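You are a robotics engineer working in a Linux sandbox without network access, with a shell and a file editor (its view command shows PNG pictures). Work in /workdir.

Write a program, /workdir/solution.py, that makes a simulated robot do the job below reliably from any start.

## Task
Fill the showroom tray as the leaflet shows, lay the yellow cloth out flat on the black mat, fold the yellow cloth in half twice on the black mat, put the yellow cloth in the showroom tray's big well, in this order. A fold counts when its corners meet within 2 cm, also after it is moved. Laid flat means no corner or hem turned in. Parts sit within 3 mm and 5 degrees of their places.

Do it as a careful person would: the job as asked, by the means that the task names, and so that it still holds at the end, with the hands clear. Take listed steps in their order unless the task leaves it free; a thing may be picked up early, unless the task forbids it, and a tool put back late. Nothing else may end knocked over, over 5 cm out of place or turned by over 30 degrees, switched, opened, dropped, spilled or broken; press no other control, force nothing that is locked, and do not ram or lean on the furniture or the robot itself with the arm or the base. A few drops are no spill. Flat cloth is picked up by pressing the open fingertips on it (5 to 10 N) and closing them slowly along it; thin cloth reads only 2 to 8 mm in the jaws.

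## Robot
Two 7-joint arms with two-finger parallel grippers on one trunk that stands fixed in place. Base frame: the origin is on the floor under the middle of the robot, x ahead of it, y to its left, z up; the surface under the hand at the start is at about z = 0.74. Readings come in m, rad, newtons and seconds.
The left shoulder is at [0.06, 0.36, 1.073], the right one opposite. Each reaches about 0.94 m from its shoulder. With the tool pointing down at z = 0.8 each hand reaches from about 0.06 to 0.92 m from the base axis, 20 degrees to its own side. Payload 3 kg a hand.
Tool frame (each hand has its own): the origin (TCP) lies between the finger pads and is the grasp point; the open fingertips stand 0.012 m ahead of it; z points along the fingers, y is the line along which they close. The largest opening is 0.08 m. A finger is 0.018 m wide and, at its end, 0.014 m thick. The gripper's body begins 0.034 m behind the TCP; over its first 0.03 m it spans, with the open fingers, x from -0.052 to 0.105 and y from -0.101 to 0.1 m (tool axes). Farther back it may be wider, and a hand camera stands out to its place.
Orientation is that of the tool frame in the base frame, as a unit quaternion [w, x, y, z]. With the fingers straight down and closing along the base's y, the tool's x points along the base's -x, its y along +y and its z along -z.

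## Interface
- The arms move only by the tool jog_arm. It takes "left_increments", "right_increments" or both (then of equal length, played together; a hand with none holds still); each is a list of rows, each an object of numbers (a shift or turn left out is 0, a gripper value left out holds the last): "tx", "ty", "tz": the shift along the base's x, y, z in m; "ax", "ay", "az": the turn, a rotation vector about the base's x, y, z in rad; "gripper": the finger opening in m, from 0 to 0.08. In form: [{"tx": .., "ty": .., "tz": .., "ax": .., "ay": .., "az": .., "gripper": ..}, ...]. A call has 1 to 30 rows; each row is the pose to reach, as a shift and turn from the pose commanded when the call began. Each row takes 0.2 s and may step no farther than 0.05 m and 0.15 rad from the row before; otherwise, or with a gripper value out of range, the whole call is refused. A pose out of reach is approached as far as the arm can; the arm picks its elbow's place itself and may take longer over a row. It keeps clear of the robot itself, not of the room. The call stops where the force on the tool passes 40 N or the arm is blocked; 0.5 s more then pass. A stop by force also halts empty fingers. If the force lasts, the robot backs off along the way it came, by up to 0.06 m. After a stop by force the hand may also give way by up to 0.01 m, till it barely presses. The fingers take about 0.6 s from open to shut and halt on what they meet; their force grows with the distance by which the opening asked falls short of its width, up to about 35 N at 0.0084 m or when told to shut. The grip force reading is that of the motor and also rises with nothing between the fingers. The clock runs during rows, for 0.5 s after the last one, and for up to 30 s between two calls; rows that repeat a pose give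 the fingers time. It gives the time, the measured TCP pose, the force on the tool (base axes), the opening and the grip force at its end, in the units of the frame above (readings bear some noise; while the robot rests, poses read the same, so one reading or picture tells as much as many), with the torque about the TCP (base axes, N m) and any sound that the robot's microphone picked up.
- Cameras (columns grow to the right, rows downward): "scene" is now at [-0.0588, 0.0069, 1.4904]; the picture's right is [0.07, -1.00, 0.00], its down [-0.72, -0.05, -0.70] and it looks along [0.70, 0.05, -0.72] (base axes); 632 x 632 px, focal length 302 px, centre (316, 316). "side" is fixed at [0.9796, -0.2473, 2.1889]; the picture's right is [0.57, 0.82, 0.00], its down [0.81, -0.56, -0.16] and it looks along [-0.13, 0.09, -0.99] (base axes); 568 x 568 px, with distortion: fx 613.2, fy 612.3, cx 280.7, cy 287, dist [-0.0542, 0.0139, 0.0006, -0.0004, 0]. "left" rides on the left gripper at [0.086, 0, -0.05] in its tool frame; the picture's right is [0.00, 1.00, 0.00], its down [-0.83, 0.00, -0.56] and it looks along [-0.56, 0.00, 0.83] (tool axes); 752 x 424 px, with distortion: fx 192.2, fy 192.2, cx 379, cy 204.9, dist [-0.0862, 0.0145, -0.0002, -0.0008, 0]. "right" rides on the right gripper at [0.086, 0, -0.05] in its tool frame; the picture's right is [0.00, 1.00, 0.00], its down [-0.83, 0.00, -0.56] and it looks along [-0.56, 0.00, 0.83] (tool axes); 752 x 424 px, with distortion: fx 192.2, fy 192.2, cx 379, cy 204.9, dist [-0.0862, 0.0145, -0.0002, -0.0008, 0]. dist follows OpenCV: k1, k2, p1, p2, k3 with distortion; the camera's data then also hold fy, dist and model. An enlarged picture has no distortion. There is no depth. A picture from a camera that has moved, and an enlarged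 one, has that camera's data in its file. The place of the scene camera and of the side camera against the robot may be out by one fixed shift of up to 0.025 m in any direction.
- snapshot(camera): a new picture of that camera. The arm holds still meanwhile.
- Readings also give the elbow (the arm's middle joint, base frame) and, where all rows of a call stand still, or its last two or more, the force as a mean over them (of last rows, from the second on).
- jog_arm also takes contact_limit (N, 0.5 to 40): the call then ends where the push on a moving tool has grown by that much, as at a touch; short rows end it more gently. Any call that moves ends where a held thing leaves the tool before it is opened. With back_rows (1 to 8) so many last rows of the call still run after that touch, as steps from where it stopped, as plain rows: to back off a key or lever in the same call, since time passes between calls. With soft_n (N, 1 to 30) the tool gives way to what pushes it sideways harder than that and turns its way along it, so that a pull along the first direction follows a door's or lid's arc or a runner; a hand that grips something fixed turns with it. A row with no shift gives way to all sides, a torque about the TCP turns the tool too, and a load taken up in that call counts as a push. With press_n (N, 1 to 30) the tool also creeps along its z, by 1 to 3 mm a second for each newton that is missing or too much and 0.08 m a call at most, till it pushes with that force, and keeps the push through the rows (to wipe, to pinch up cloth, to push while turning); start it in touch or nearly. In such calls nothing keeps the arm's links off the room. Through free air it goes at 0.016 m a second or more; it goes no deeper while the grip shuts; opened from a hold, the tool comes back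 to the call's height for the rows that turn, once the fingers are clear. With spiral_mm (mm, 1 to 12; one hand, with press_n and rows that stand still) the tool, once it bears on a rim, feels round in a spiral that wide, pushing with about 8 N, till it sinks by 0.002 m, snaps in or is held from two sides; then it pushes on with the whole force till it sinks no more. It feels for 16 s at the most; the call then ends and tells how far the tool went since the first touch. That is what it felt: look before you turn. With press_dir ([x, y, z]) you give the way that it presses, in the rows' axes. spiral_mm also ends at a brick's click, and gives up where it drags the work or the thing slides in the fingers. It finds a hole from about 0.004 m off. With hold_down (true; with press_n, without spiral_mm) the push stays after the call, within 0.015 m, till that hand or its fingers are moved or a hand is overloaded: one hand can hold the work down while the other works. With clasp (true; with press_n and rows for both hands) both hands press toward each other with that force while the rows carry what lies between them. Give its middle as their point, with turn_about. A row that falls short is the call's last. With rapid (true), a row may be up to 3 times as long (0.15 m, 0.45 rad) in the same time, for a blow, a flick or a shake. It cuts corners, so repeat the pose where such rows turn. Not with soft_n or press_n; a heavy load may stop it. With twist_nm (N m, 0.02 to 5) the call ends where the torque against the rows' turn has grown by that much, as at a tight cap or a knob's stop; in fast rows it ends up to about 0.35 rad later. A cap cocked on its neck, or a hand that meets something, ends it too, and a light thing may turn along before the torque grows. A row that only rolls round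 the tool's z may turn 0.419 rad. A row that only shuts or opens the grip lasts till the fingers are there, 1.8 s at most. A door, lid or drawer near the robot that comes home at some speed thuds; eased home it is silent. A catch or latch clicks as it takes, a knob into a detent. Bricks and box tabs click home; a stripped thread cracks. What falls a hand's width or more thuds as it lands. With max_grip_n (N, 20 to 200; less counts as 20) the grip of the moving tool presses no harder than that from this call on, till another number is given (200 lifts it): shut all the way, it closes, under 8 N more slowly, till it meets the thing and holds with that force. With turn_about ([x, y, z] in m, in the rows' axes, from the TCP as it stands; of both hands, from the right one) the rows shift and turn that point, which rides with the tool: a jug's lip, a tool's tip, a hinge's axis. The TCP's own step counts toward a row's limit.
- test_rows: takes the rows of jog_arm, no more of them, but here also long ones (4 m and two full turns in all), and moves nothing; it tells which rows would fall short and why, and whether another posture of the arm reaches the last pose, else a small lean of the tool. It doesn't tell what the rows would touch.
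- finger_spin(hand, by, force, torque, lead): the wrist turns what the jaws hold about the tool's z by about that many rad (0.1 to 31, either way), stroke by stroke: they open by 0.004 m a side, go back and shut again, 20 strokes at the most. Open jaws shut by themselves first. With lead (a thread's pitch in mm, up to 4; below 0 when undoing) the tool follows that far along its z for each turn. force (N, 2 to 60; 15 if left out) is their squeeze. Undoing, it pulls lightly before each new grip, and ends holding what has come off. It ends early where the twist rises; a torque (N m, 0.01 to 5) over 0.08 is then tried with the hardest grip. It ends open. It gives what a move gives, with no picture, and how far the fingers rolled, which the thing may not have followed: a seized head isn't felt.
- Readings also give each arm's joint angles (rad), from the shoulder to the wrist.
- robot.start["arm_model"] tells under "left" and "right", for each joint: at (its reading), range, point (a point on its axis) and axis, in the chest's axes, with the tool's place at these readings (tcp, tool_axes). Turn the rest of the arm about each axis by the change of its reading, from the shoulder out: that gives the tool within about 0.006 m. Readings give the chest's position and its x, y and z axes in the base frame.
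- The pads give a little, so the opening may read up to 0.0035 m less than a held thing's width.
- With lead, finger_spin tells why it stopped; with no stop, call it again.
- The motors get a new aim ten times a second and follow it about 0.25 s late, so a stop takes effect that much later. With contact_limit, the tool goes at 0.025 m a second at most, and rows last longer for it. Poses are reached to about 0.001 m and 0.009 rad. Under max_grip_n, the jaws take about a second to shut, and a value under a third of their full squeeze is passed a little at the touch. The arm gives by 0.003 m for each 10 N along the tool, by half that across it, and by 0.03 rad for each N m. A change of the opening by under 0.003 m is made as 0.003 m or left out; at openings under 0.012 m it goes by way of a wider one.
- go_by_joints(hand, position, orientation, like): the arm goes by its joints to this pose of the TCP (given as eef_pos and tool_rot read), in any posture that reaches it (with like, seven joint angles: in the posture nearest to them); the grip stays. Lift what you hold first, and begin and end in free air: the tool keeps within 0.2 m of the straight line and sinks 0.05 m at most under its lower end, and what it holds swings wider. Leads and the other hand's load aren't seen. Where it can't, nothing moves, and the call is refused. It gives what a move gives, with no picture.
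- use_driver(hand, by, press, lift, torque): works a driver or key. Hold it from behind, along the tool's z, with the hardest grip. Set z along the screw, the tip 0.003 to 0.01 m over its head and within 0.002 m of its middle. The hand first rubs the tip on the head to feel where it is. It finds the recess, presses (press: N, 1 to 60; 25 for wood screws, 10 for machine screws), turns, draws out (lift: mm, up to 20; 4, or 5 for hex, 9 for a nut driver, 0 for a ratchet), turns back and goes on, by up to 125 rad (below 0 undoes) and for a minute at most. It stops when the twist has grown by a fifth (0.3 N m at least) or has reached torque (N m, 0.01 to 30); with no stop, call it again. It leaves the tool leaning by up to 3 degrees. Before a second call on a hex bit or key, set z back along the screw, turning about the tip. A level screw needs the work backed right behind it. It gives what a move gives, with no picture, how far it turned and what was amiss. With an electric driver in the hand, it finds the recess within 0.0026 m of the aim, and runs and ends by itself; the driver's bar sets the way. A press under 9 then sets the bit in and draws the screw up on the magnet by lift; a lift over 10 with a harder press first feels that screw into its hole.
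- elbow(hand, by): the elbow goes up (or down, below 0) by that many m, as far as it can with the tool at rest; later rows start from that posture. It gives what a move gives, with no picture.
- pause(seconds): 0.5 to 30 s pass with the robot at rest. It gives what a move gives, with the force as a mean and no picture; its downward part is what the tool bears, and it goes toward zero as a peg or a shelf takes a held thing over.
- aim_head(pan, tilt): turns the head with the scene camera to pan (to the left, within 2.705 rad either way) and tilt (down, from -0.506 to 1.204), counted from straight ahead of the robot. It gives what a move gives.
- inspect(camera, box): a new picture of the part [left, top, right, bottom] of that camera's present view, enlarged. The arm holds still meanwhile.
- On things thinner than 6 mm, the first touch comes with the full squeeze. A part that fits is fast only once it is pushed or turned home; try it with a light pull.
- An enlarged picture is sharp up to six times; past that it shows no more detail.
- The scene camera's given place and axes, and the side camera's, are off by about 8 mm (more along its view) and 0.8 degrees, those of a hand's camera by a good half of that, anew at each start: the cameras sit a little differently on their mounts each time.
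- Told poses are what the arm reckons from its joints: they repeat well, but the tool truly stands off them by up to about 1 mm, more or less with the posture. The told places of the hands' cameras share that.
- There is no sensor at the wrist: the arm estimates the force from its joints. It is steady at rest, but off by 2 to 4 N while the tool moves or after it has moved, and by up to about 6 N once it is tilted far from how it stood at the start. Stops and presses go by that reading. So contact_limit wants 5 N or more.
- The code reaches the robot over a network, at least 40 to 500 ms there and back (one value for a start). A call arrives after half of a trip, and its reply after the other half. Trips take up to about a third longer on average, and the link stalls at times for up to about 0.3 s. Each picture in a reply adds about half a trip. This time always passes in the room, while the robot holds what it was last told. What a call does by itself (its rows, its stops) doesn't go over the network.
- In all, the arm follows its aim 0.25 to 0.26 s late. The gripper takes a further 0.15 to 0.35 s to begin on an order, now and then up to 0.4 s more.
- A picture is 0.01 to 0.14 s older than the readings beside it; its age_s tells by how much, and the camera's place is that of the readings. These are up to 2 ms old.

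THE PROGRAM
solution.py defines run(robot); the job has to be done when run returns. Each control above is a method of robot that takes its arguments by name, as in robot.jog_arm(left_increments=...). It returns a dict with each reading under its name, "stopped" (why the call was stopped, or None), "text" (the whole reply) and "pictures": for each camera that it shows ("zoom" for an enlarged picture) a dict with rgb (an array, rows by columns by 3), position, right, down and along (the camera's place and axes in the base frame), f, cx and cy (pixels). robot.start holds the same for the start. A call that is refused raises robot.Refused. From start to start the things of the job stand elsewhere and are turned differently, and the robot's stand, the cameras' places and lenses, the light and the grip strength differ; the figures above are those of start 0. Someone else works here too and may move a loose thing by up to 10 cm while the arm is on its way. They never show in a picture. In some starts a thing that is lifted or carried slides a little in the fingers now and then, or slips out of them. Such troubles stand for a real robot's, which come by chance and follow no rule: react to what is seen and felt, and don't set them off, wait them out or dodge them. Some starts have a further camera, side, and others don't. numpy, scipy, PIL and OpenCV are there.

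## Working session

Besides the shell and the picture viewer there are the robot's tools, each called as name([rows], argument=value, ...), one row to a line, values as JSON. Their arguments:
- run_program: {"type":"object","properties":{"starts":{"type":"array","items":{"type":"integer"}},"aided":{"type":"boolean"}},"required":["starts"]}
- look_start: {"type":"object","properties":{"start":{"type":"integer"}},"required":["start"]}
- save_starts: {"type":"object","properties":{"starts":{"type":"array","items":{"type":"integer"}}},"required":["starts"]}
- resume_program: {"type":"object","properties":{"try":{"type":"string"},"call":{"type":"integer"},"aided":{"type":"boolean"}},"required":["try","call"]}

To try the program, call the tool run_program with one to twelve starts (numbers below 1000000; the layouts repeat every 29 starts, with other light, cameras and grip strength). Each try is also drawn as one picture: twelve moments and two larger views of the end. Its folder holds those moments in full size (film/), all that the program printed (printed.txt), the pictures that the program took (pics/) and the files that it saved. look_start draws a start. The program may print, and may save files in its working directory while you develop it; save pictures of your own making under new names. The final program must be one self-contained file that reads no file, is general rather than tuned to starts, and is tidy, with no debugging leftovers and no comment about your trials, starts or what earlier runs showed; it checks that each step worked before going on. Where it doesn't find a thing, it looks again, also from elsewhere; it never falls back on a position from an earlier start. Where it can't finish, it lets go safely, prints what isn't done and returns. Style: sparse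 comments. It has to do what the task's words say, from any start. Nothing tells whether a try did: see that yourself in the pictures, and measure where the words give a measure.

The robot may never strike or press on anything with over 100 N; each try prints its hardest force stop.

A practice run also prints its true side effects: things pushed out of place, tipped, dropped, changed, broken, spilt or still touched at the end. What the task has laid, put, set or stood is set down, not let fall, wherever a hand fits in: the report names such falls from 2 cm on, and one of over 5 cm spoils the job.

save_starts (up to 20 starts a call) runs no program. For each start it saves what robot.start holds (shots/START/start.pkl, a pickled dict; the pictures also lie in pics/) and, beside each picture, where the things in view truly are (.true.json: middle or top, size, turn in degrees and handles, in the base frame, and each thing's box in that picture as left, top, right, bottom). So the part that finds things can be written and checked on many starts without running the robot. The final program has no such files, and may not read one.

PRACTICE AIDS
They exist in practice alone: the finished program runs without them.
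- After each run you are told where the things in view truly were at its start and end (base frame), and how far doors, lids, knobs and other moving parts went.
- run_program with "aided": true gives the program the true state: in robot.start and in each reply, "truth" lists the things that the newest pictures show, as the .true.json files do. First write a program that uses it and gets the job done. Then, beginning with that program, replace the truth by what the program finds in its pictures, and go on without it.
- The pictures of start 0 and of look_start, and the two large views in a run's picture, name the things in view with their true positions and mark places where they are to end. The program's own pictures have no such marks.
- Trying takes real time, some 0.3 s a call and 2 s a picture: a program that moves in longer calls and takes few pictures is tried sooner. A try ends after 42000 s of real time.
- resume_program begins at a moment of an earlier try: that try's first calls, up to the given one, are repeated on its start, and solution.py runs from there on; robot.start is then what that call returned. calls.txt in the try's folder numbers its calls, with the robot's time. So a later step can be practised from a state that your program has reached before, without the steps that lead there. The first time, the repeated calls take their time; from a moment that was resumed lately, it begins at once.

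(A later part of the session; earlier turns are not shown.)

```bash
cd /workdir && wc -l src/*.py && cat src/e_cloth.py
```

```text
   323 src/a_core.py
   464 src/b_see.py
   308 src/c_room.py
   504 src/d_tray.py
   569 src/e_cloth.py
    41 src/f_main.py
  2209 total


# ---------------------------------------------------------------- seeing the cloth

SIDE, CELL, FRINGE = 0.27, 0.001, 0.002
AHEAD, LEFT = np.eye(2)
Tip = collections.namedtuple('Tip', 'pos inward merit index')


class Outline:
    """The rim of the yellow area that a view shows at this height, anticlockwise in steps of a millimetre.

    Its corners are the outermost points near right, far right, far left and near left.
    """

    def __init__(self, view, z, middle):
        grid = mesh(middle - 0.33, middle + 0.33, CELL)
        pixels = view.project(np.dstack([grid, np.full(grid.shape[:2], z)]))
        shown = view.sees(pixels, 1) & (sample(hand_mask(view), pixels) == 0)
        mask = ((sample(tint(view, 'yellow'), pixels) > 0.5) & shown).astype(np.uint8)
        mask = cv2.morphologyEx(mask, cv2.MORPH_CLOSE, np.ones((3, 3), np.uint8))
        rims = cv2.findContours(mask, cv2.RETR_EXTERNAL, cv2.CHAIN_APPROX_NONE)[0]
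        rim = max(rims, key=cv2.contourArea, default=np.zeros((1, 1, 2), np.int32))
        self.z, self.area = z, cv2.contourArea(rim) * CELL ** 2
        self.found = self.area > 0.004
        if not self.found:
            return
        self.middle = grid[cv2.drawContours(0 * mask, [rim], 0, 1, cv2.FILLED) > 0].mean(0)
        self.whole = ndimage.binary_erosion(shown, iterations=3)[rim[:, 0, 1], rim[:, 0, 0]].mean() > 0.98
        loop = grid[rim[:, 0, 1], rim[:, 0, 0]][np.arange(-1, len(rim))]
        run = np.r_[0, np.cumsum(np.linalg.norm(np.diff(ndimage.gaussian_filter1d(loop, 1, axis=0), axis=0), axis=1))]
        self.points = np.stack([np.interp(np.arange(0, run[-1], CELL), run, loop[:, k]) for k in range(2)], -1)
        self.tips = [self.tip(view, k) for k in self.bends()]
        axis = along(wrap(math.radians(cv2.minAreaRect((self.points / CELL).astype(np.float32))[2]), QUARTER))
        self.corners = np.array([self.points[np.argmax(self.points @ (ahead * axis + left * perp(axis)))]
                                 for ahead, left in ((-1, -1), (1, -1), (1, 1), (-1, 1))])
        hems = np.roll(self.corners, -1, axis=0) - self.corners
        depth = np.min([(self.points - a) @ perp(unit(hem)) for a, hem in zip(self.corners, hems)], axis=0)
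        self.sides, self.dent, self.bulge = np.linalg.norm(hems, axis=1), depth.max(), -depth.min()
        self.diagonals = np.linalg.norm(self.corners[:2] - self.corners[2:], axis=1)

    def stretch(self, first, last):
        return self.points[np.arange(first, last + 1) % len(self.points)]

    def bends(self):
        back, ahead = (np.roll(self.points, n, axis=0) - self.points for n in (14, -14))
        turn = np.arctan2(ahead[:, 0] * back[:, 1] - ahead[:, 1] * back[:, 0], -(ahead * back).sum(1))
        return np.flatnonzero((turn > 0.5) & (turn == ndimage.maximum_filter1d(turn, 25, mode='wrap')))

    def tip(self, view, k):
        """A bend of the rim, with a merit that tells how much it looks like one of the cloth's own corners."""
        sides, rough = [], 0.0
        for points in (self.stretch(k + 3, k + 28), self.stretch(k - 28, k - 3)):
            _, spread, axes = np.linalg.svd(points - points.mean(0))
            sides.append(axes[0] * np.sign(axes[0] @ (points.mean(0) - self.points[k])))
            rough += spread[1] / 5
        blunt = math.acos(np.clip(sides[0] @ sides[1], -1, 1)) - QUARTER
        patch = self.points[k] + lattice(*[np.linspace(0.006, 0.036, 11)] * 2) @ np.array(sides)
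        light = sample(cv2.blur(view.rgb[..., 0], (3, 3)), view.project(np.c_[patch, np.full(len(patch), self.z)]))
        shade = light.std() / max(light.mean(), 1)
        merit = math.exp(-(blunt / (0.5 if blunt > 0 else 1.0)) ** 2 - (rough / 0.004) ** 2 - (shade / 0.12) ** 2)
        return Tip(self.points[k], unit(sides[0] + sides[1]), merit, k)

    def edge_point(self, direction, start=None):
        """Where a line from the middle leaves the cloth in this direction."""
        offsets = self.points - (self.middle if start is None else start)
        return self.points[np.argmax(offsets @ direction - 30 * np.abs(offsets @ perp(direction)))] - FRINGE * direction


def front_edge(view, mat, table):
    """How far ahead the table begins: at the first big change of colour on this side of the mat."""
    grid = mesh(mat.pos[:2] - [MAT.half[0] + 0.15, 0.15], mat.pos[:2] + [-MAT.half[0] - 0.012, 0.15], 0.002)[::-1]
    pixels = view.project(np.dstack([grid, np.full(grid.shape[:2], table)]))
    colours = sample(view.rgb, pixels).astype(float)
    clear = view.sees(pixels, 1) & (sample(hand_mask(view), pixels) == 0) & (sample(tint(view, 'yellow'), pixels) < 0.1)
    clear &= clear[:5].all(0)
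    change = np.linalg.norm(colours - np.median(colours[:5], axis=0), axis=-1)
    steps = np.flatnonzero((((change > 35) & clear).sum(1) > 0.6 * clear.sum(1)) & (clear.sum(1) > 15))
    return [grid[step, 0, 0] for step in steps[:1]]


# ---------------------------------------------------------------- handling the cloth

class Hands:
    """Moves with cloth in the fingers. A grip is the fingertips' offset from the held middle, and the hand's angles."""

    def __init__(self, room):
        self.room, self.rig = room, room.rig
        self.surface, self.push = room.mat.pos[2], 0
        self.bench = np.array([room.mat.pos[0] - 0.05, max(0.03, room.tray.pos[1] + 0.27)])

    def toe(self, arm, spot, yaw, pitches):
        """The pose with the fingertips' lowest edge on this spot, at the first of these pitches in reach."""
        for pitch in pitches:
            toe = tool_rot([yaw, pitch, 0]) @ [-0.009 * np.sign(pitch), 0, TIP]
            pose = arm.unwrap(np.r_[at(spot, self.surface + 0.001) - toe, yaw, pitch, 0])
            if min(arm.slack([pose, raised(pose, 0.05)])) > 0.008:
                return pose
        return None

    def held(self, grips, middle, rise, tilt=0 * UP):
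        """Poses for these grips; a hand leans toward its shoulder as far as it must to get there."""
        poses = {}
        for arm, (offset, angles) in grips.items():
            point, axis = at(middle + offset, self.surface + rise), at(perp(along(arm.azimuth(middle + offset))), 0)
            for lean in np.arange(0, 0.31 + min(3 * rise, 0.4), 0.05):
                rot = rot_vec(-lean * axis) @ rot_vec(tilt) @ tool_rot(angles)
                poses[arm] = np.r_[point - TIP * rot[:, 2], tool_angles(rot, angles[0])]
                if arm.slack(poses[arm]) > 0.015:
                    break
        return poses

    def fits(self, poses):
        return all(pose is not None and arm.slack(pose) > 0.005 and
                   min(self.room.gaps(arm, raised(pose, 0.004), 0.04, self.room.parts).values()) > 0
                   for arm, pose in poses.items())

    def grips(self, arms):
        """The held middle and the grips, as the hands stand."""
        tips = {arm: (arm.pos + TIP * arm.rot[:, 2])[:2] for arm in arms}
        middle = np.mean(list(tips.values()), axis=0)
        return middle, {arm: (tips[arm] - middle, arm.angles.copy()) for arm in arms}

    def rise(self, arms, by=0.1):
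        return self.rig.go({arm: [raised(arm.pose, min(by, 0.02)), raised(arm.pose, by)] for arm in arms}, speed=0.1)

    def withdraw(self):
        """Bring both hands up and well apart."""
        rig = self.rig
        low = [arm for arm in rig.arms if arm.pos[2] < self.surface + 0.1]
        if low:
            self.rise(low)
        if rig.left.pos[1] - rig.right.pos[1] < 0.3:
            rig.go({arm: [arm.pose + [0, arm.side * 0.14, 0.03, 0, 0, 0]] for arm in rig.arms})

    def approach(self, poses, opening):
        """Bring the open hands over these poses; tell whether they got there."""
        room, rig = self.room, self.rig
        self.withdraw()
        for arm in rig.arms:
            if arm not in poses:
                room.park(arm)
        for arm, pose in poses.items():
            apart = at(arm.side * 0.12 * LEFT * (len(poses) - 1), 0.13)
            if not room.travel(arm, pose + np.r_[apart, 0, 0, 0], opening):
                return False
        return rig.go({arm: [raised(pose, 0.06)] for arm, pose in poses.items()}, opening=opening)

    def land(self, poses, force):
        """Press the fingertips down with this force, over and above what the arms read in free air."""
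        if not self.rig.go({arm: [raised(pose, 0.006)] for arm, pose in poses.items()}, speed=0.07):
            return False
        self.push = force + float(np.clip(max(arm.read('ft_force')[2] for arm in poses), 0, 5))
        for _ in range(3):
            self.press(poses, [next(iter(poses)).opening] * 5)
            note('landed', self.push, poses)
            if min(arm.read('ft_force')[2] for arm in poses) > self.push - 2.5:
                break
        return not self.rig.last['stopped']

    def press(self, arms, openings, drift=0 * AHEAD):
        """Take the pressing fingers through these openings; the hand drifts in step with them."""
        rows = {}
        for arm in arms:
            rows[arm] = [dict(zip(('gripper', 'tx', 'ty'), map(float, np.r_[w, drift * (w - arm.opening)])))
                         for w in openings]
            arm.opening = float(openings[-1])
        return self.rig.jog(rows, press_n=self.push, press_dir=[0, 0, -1], max_grip_n=200)

    def pinch(self, poses, toward=None, drift=0 * AHEAD):
        """Gather the top layer between the fingertips; a hand that misses tries again, a little toward that point."""
        empty, opening = poses, 0.04
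        if not self.approach(poses, opening):
            return False
        for force in (5.5, 7.5, 9):
            if not self.land(empty, force):
                break
            if self.press(empty, np.r_[np.arange(opening, 0, -0.005)[1:], 0, 0, 0], drift)['stopped']:
                self.press(empty, [0] * 4)
            self.rise(empty, 0.012)
            note('pinched', *[arm.width for arm in poses])
            empty = {arm: pose if toward is None else pose + np.r_[0.012 * unit(toward - pose[:2]), 0, 0, 0, 0]
                     for arm, pose in empty.items() if not self.holds(arm)}
            if not empty:
                return True
            for arm in empty:
                arm.grip(opening)
        self.let_go(poses)
        return False

    @staticmethod
    def holds(arm):
        return 0.0008 < arm.width < 0.02

    def let_go(self, arms):
        openings = {arm: np.maximum((0.012, 0.02, 0.025, 0.025, 0.025), arm.opening) for arm in arms}
        self.rig.jog({arm: [{'gripper': float(w)} for w in openings[arm]] for arm in arms})
        for arm in arms:
            arm.opening = float(openings[arm][-1])
        self.rise(arms, 0.05)
        self.rig.go({arm: [raised(arm.pose, 0.05)] for arm in arms}, speed=0.05, opening=0.08)

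    def carry(self, grips, *place, **options):
        """Take the held cloth to this middle, rise and tilt; if that fails, put it down."""
        poses = self.held(grips, *place)
        for _ in range(3):
            self.rig.go({arm: [pose] for arm, pose in poses.items()}, **options)
            if not all(map(self.holds, grips)):
                break
            if 'contact_limit' in options or all(norm(arm.pos - pose[:3]) < 0.015 for arm, pose in poses.items()):
                return True
            if not any(arm.lost for arm in grips):
                break
        note('carry failed', self.rig.last['stopped'], *[arm.width for arm in grips])
        self.put_down(list(grips))
        return False

    def put_down(self, arms):
        """Feel the way down to the free part of the table with whatever is still held, and let go."""
        if any(map(self.holds, arms)):
            middle = self.grips(arms)[0]
            shift, drop = self.bench - middle, self.surface + 0.05 - min(arm.pos[2] for arm in arms)
            lift = (0.25 + drop) * (self.room.off_tray(middle) < 0.05)
            for step in (at(0 * shift, lift), at(shift + 0.04 * AHEAD, 0), at(-0.12 * AHEAD, drop - lift)):
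                self.rig.go({arm: [arm.pose + np.r_[step, 0, 0, 0]] for arm in arms}, speed=0.05, contact_limit=12)
        self.let_go(arms)

    def lay(self, grips, end, way, length, tilt, drag=0.04):
        """Lay the hanging cloth out behind the hands, which go that way to the end."""
        tilt = tilt * at(perp(way), 0)
        return self.carry(grips, end - (length + drag) * way, length + 0.01, tilt, speed=0.15) and \
            self.carry(grips, end - drag * way, 0.022, tilt / (1 + (length > 0.2)), speed=0.11) and \
            self.carry(grips, end, 0.009, tilt * (length < 0.2), speed=0.06)

    def slide(self, spot, shift):
        """Draw the cloth along under the open fingertips."""
        for pitch, arm, turn in itertools.product((0, 0.15, 0.3, 0.45, 0.6), self.rig.arms, (0, math.pi)):
            start, end = (self.toe(arm, p, heading(shift) + turn, [pitch]) for p in (spot, spot + shift + 0.008 * unit(shift)))
            if self.fits({arm: start}) and self.fits({arm: end}) and abs(start[3] - end[3]) < 1:
                if not (self.approach({arm: start}, 0.07) and self.land({arm: start}, 4.5)):
                    return False
                ends = [arm.pose + np.r_[shift + extra * unit(shift), 0, 0, 0, 0] for extra in (0.008, 0)]
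                arm.go(*ends, speed=0.05, press_n=self.push, press_dir=[0, 0, -1])
                return self.rise([arm], 0.06)
        return False


class Folder(Hands):
    def __init__(self, room):
        super().__init__(room)
        self.where, self.home = room.mat.pos[:2], room.mat.pos[:2] - [0.03, 0.033]
        self.fronts, self.rucks, self.missed, self.areas = [], [], [], []
        self.folds = self.moves = 0
        self.over_edge = self.laid = self.peeled = False
        self.chance = np.random.default_rng(0)

    @property
    def front(self):
        return float(np.median(self.fronts or [self.room.mat.pos[0] - MAT.half[0] - 0.03]))

    # -- looking

    def view_of(self, spot):
        """A picture from straight above, clear of the fingers."""
        room, rig = self.room, self.rig
        arm = rig.left if spot[1] > room.tray.pos[1] + 0.2 else rig.right
        self.withdraw()
        room.park(rig.other(arm))
        yaw = arm.azimuth(spot)
        eye = at(spot - 0.1 * along(yaw), self.surface + 0.35)
        room.travel(arm, np.r_[eye - tool_rot([yaw, 0.6, 0]) @ LENS_PLACE, yaw, 0.6, 0], 0.08)
        return arm.camera.zoom(cube(at(spot, self.surface), [0.24, 0.24, 0]))

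    def look(self):
        room = self.room
        for self.where in (self.where, room.mat.pos[:2], self.bench, room.tray.pos[:2]):
            for _ in range(3):
                view = self.view_of(self.where)
                cloth = Outline(view, room.floor(self.where) + 0.004, self.where)
                self.fronts += front_edge(view, room.mat, room.table)
< truncated lines 289-313 >
...) @ perp(line))
            spots = np.array([tip.pos + 0.024 * tip.inward + 0.008 * way * perp(line) for tip in (a, b)])
            if norm(spots[0] - spots[1]) < 0.095 or abs(wrap(heading(spots[0] - spots[1]) - 1.75)) > 1.15:
                continue
            first, last = (a.index, b.index)[::-int(way)]
            between = cloth.stretch(first, last + len(cloth.points) * (last < first))
            notch = np.max((between - a.pos) @ perp(line) * way)
            spoilt = sum(norm(spot - other) < 0.035 for spot in spots for other in self.rucks + self.missed)
            hem = math.exp(-((len(between) * CELL - SIDE) / 0.035) ** 2) * (cloth.area > 0.4 * SIDE ** 2)
            merit = a.merit + b.merit + (1 + hem) * math.sqrt(a.merit * b.merit) + min(span, SIDE) + 0.5 * hem - \
                25 * notch - 0.5 * (way > 0) - 0.4 * spoilt - 3 * (span > 0.3 and cloth.area > 0.7 * SIDE ** 2)
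            yield merit + self.chance.normal(0, 0.2 * (len(self.areas) > 4)), spots, way

    def stance(self, spots):
        """Poses of both hands on these spots, back to back, if there are any."""
        line = spots[0] - spots[1]
        for skew in (0, -0.25, 0.25, -0.5, 0.5, -0.7):
            yaw, room = heading(line) + skew, norm(line) * math.cos(skew)
            poses = {arm: self.toe(arm, spot, yaw + math.pi * (arm.side < 0), (0, -0.15, -0.3)[2 * (room < 0.19):])
                     for arm, spot in zip(self.rig.arms, spots)}
            if room > 0.094 and abs(wrap(yaw - 1.75)) < 1 and self.fits(poses):
                return poses
        return None

    def choose(self, cloth):
        """The best pair of tips, with the shift that first brings it within reach."""
        options = []
        for merit, spots, way in sorted(self.pairs(cloth), key=lambda pair: -pair[0])[:8]:
            toward = self.bench - spots.mean(0)
            shifts = [size * unit(toward) for size in np.r_[0, np.arange(0.04, norm(toward) + 0.04, 0.03)]]
            shift = next((shift for shift in shifts if self.stance(spots + 0.7 * shift)), None)
            if shift is not None:
                options.append((merit - 0.5 * (1 + self.moves) ** 2 * shift.any(), spots, way, shift))
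        return max(options, key=lambda option: option[0], default=None)

    def spread(self, cloth):
        """Take two tips, pull the cloth taut between them and lay it out."""
        rig, arms, choice = self.rig, self.rig.arms, self.choose(cloth)
        if choice is None or len(self.areas) > 1 and max(self.areas[-2:] + [cloth.area]) < 0.5 * SIDE ** 2:
            return self.fetch(cloth)
        merit, spots, way, shift = choice
        note('pair', round(merit, 2), *spots, way, shift)
        if shift.any():
            return self.move(cloth, shift)
        if not self.pinch(self.stance(spots), toward=cloth.middle):
            return self.missed.extend(spots)
        middle, grips = self.grips(arms)

        def apart(width, spacing):
            return {arm: (arm.side * spacing / 2 * LEFT, np.array([arm.side * QUARTER, -0.3 * (width < 0.19), 0]))
                    for arm in arms}

        width = 2 * norm(grips[rig.left][0]) - 0.003
        self.areas.append(cloth.area)
        self.where, self.rucks, self.missed, self.moves = self.bench, [], [], 0
        if not (self.carry(grips, middle, 0.12, speed=0.15) and self.carry(apart(width, width), self.bench, 0.3) and
                self.carry(apart(width, 0.36), self.bench, 0.3, speed=0.025, contact_limit=5)):
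            return None
        width = 2 * norm(self.grips(arms)[1][rig.left][0]) - 0.008
        length, area = self.hanging(self.bench, 0.3)
        note('taut', round(width, 3), round(length, 3), round(area / SIDE ** 2, 2))
        grips = apart(width, width)
        # Held by a whole hem, it is let go over the table's edge, where the pinched rucks fall open.
        self.over_edge = not self.over_edge and way < 0 and 0.2 < width < SIDE and area > 0.68 * SIDE ** 2 and length > 0.19
        if self.over_edge:
            end, way, tilt = np.array([self.front - 0.03, self.home[1]]), -AHEAD, 0.6
        else:
            ends = [np.array([self.front + ahead, self.bench[1] + max(0, width / 2 - 0.13)]) for ahead in np.arange(0.3, 0.23, -0.01)]
            end, way, tilt = next((end for end in ends if self.fits(self.held(grips, end, 0.009))), ends[-1]), AHEAD, 0
            self.rucks = [end + offset for offset, _ in grips.values()]
        self.where = end - 0.11 * way
        if self.lay(grips, end, way, np.clip(length, 0.21, 0.25), tilt):
            self.let_go(arms)
        return None

    def smooth(self, cloth):
        """Stroke a curled corner out while the other hand holds the cloth down."""
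        curled = np.argmin(np.linalg.norm(cloth.corners - cloth.middle, axis=1))
        way = unit(cloth.middle - cloth.corners[curled - 2])
        order, stroke = 1 if way[1] < 0 else -1, np.r_[0.075 * way, 0, 0, 0, 0]
        holder, hand = self.rig.arms[::order]
        poses = self.stance((cloth.middle + np.outer((0.005, 0.125), way))[::order])
        if poses is None or not self.fits({hand: poses[hand] + stroke}):
            return self.spread(cloth)
        self.over_edge = False
        if self.approach(poses, 0) and self.land({holder: poses[holder]}, 11):
            self.rig.jog({holder: [{'tx': 0.0}] * 2}, press_n=self.push, press_dir=[0, 0, -1], hold_down=True)
            if self.land({hand: poses[hand]}, 3):
                hand.go(hand.pose + stroke, speed=0.03, press_n=self.push, press_dir=[0, 0, -1])
        for arm in (hand, holder):
            self.rise([arm], 0.04)
        return None

    def move(self, cloth, shift):
        """Draw the whole cloth along by its leading side."""
        self.moves += 1
        if self.moves < 6 and self.slide(cloth.edge_point(unit(shift)) - 0.025 * unit(shift), shift):
            self.where, self.rucks = cloth.middle + shift, [ruck + shift for ruck in self.rucks]
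        else:
            self.fetch(cloth)

    def fetch(self, cloth):
        """Lift the cloth by one tip, so that its folds fall open, and lay it out where both hands get at it."""
        tips = [(tip.merit, tip.pos + 0.026 * tip.inward) for tip in cloth.tips] + [(0, cloth.middle)]
        tips.sort(key=lambda tip: sum(norm(tip[1] - other) < 0.03 for other in self.missed) - tip[0])
        arms = self.rig.arms[::1 if cloth.middle[1] > self.bench[1] - 0.08 else -1]
        for (_, spot), arm, turn in itertools.product(tips, arms, (0, 0.8, 1.6, 2.4)):
            square = heading(spot - cloth.middle) + turn
            pose = self.toe(arm, spot, square, (0, 0.3, 0.6))
            if pose is not None:
                pose[2] += self.room.floor(spot) - self.room.table
            if self.fits({arm: pose}):
                break
        else:
            raise Trouble('the cloth is out of reach')
        note('fetch', arm.name, spot)
        if not self.pinch({arm: pose}, toward=cloth.middle):
            return self.missed.append(spot)
        middle, grips = self.grips([arm])
        end = np.array([self.front + 0.13, self.bench[1] + 0.185 + 0.035 * arm.side])
        upright = {arm: (0 * end, arm.angles * [1, 0, 0])}
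        upright[arm][1][0] = arm.azimuth(end) + arm.side * np.clip(arm.side * (arm.angles[0] - arm.azimuth(middle)), 1, 4)
        self.where, self.rucks, self.missed, self.areas, self.moves = end - 0.18 * LEFT, [end], [], [], 0
        if self.carry(grips, middle, 0.2, speed=0.12) and self.carry(grips, end - 0.37 * LEFT, 0.38, speed=0.15) and \
                self.lay(upright, end, LEFT, 0.33, 0):
            self.let_go([arm])
        return None

    # -- folding

    def fold_once(self, cloth):
        """Lift the flat cloth by the middles of its side hems, and lay it down doubled."""
        near_right, far_right, far_left, near_left = cloth.corners
        across = unit(far_left + near_left - far_right - near_right)
        middles = (far_left + near_left) / 2, (far_right + near_right) / 2
        poses = {}
        for arm, middle in zip(self.rig.arms, middles):
            spot = cloth.edge_point(arm.side * across, middle) - arm.side * 0.008 * across
            spot += perp(across) * ((middle - spot) @ perp(across))
            poses[arm] = self.toe(arm, spot, heading(arm.side * across), (0, -0.15, -0.3, -0.35))
        if not self.fits(poses):
            return self.move(cloth, self.home - 0.025 * AHEAD - cloth.middle)
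        if not self.pinch(poses):
            return None
        middle, grips = self.grips(poses)
        end = np.array([self.room.mat.pos[0] - MAT.half[0] + 0.02, self.home[1]])
        square = {arm: (arm.side * norm(offset) * LEFT, np.array([arm.side * QUARTER, angles[1], 0]))
                  for arm, (offset, angles) in grips.items()}
        self.folds, self.moves, self.where = 1, 0, end + 0.07 * AHEAD
        self.over_edge = self.laid = self.peeled = False
        if self.carry(grips, middle, 0.145, speed=0.12) and self.lay(square, end, -AHEAD, SIDE / 2, 0.3):
            self.let_go(poses)
        return None

    def peel(self, edge, ahead):
        """Draw the upper hem back with one fingertip while the other holds the cloth down."""
        arm = self.rig.left
        poses = {arm: self.toe(arm, edge - 0.043 * ahead, heading(ahead) + QUARTER, (0,))}
        if not (self.fits(poses) and self.approach(poses, 0.052) and self.land(poses, 5.5)):
            return False
        self.press(poses, (0.048, 0.044, 0.04, 0.035, 0.03, 0.03, 0.03), ahead / 2)
        return self.rise(poses)

    def fold_again(self, cloth):
        """Lift the strip by the middles of its fold and of its lower hem, and lay it down doubled."""
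        left, right = self.rig.arms
        near_right, far_right, far_left, near_left = cloth.corners
        ahead = -perp(unit(far_left + near_left - far_right - near_right))
        middle, yaw = cloth.corners.mean(0), heading(ahead)
        if not self.peeled:
            self.peeled = self.peel(cloth.edge_point(ahead, middle), ahead)
            cloth = self.look()
        hem, fold = cloth.edge_point(ahead, middle), cloth.edge_point(-ahead, middle)
        for skew in (0, 0.15, 0.3):
            poses = {left: self.toe(left, hem - 0.003 * ahead, yaw, (-0.3, -0.15)),
                     right: self.toe(right, fold + (0.004 + 0.027 * skew) * ahead, yaw + skew, (0.5, 0.65))}
            if self.fits(poses):
                break
        self.moves += 1
        if self.moves > 4 or not self.fits(poses):
            self.folds = self.moves = 0
        if not (self.folds and self.peeled and self.pinch(poses)):
            return
        middle, grips = self.grips(poses)
        if not self.carry(grips, middle, 0.035, speed=0.1):
            return
        view, under = left.camera.snap(), hem - lattice(np.linspace(0.008, 0.024, 5), (-0.004, 0, 0.004)) @ [ahead, perp(ahead)]
        lying = sample(tint(view, 'yellow'), view.project(np.c_[under, np.full(len(under), self.surface)])).mean()
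        note('under', view, lying)
        if lying > 0.1:
            self.peeled = False
            if self.carry(grips, middle, 0.009, speed=0.05):
                self.let_go(poses)
            return
        end = np.array([middle[0], max(0.135, self.room.mat.pos[1] - MAT.half[1] + 0.012)])
        self.folds, self.moves, self.where = 2, 0, end + 0.07 * LEFT
        if self.carry(grips, middle, 0.145, speed=0.1) and \
                self.lay(grips, end, -perp(ahead), SIDE / 2, 0.2, min(0.085, 0.225 - end[1])):
            self.let_go(poses)

    def stow(self, cloth):
        """Roll the packet's folded edge up between the fingertips, and lay it out in the big well."""
        arm, tray = self.rig.right, self.room.tray
        near_right, far_right, far_left, near_left = cloth.corners
        inward, way = unit(far_left + near_left - far_right - near_right), -along(tray.yaw)
        poses = {arm: self.toe(arm, cloth.edge_point(-inward) + 0.008 * inward, heading(inward) + QUARTER, (0, -0.15, -0.3))}
        if not self.fits(poses):
            return self.move(cloth, 0.03 * unit(arm.shoulder[:2] - cloth.middle))
        if not self.pinch(poses, drift=-inward / 2):
            return None
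        middle, grips = self.grips(poses)
        turned = {arm: (0 * way, np.array([arm.angles[0] + wrap(heading(way) - heading(-inward)), 0, 0]))}
        end, floor, self.where = tray.pos[:2] + 0.052 * way, tray.pos[2] - self.surface, tray.pos[:2]
        stops = (0.175, 0.16, 0.12), (0.16, 0.125, 0.08), (0.04, 0.03, 0.08), (0, 0.012, 0.06)
        if self.carry(grips, middle, 0.17, speed=0.07) and \
                all(self.carry(turned, end - back * way, floor + rise, 0.2 * at(perp(way), 0), speed=speed)
                    for back, rise, speed in stops):
            self.let_go(poses)
        return None

    # -- the whole

    @staticmethod
    def measures(cloth, depth, width, short, long, flaw):
        """Whether the cloth lies as a neat rectangle of this size, square to the robot."""
        off = cloth.sides - [depth, width, depth, width]
        return -short < off.min() and off.max() < long and cloth.dent < flaw and cloth.bulge < 0.02 and \
            abs(heading(cloth.corners[1] - cloth.corners[0])) < 0.3

    def flat(self, cloth):
        return self.measures(cloth, SIDE, SIDE, 0.012, 0.02, 0.008) and cloth.diagonals.min() > 0.372 and cloth.area > SIDE ** 2

    def on_mat(self, cloth):
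        return self.room.off_mat(cloth.points).max() < 0.008 * bool(self.folds)

    def in_well(self, cloth):
        tray = self.room.tray
        return rim_distance((cloth.points - tray.pos[:2]) @ tray.rot[:2, :2], (0.087, 0.089), 0).max() < 0.006

    def finish(self):
        for _ in range(100):
            cloth = self.look()
            if self.folds == 2 and self.measures(cloth, SIDE / 2, SIDE / 2, 0.025, 0.025, 0.03):
                if self.in_well(cloth):
                    return
                if self.on_mat(cloth):
                    self.stow(cloth)
                    continue
            if self.folds and self.measures(cloth, SIDE / 2, SIDE, 0.015, 0.015, 0.015) and self.on_mat(cloth):
                self.fold_again(cloth)
                continue
            self.folds, self.laid = 0, self.flat(cloth) and (self.laid or self.on_mat(cloth))
            if self.room.off_tray(cloth.points).min() < 0:
                self.fetch(cloth)
            elif cloth.points[:, 0].min() < self.front + 0.004:
                self.move(cloth, max(0.06, self.home[0] + SIDE / 2 - cloth.edge_point(AHEAD)[0]) * AHEAD)
            elif self.over_edge and cloth.area > 0.95 * SIDE ** 2 and cloth.diagonals.min() < 0.372:
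                self.smooth(cloth)
            elif not self.flat(cloth):
                self.spread(cloth)
            elif not self.laid:
                self.move(cloth, self.home - cloth.middle)
            else:
                self.fold_once(cloth)
        raise Trouble('the cloth would not come right')
```

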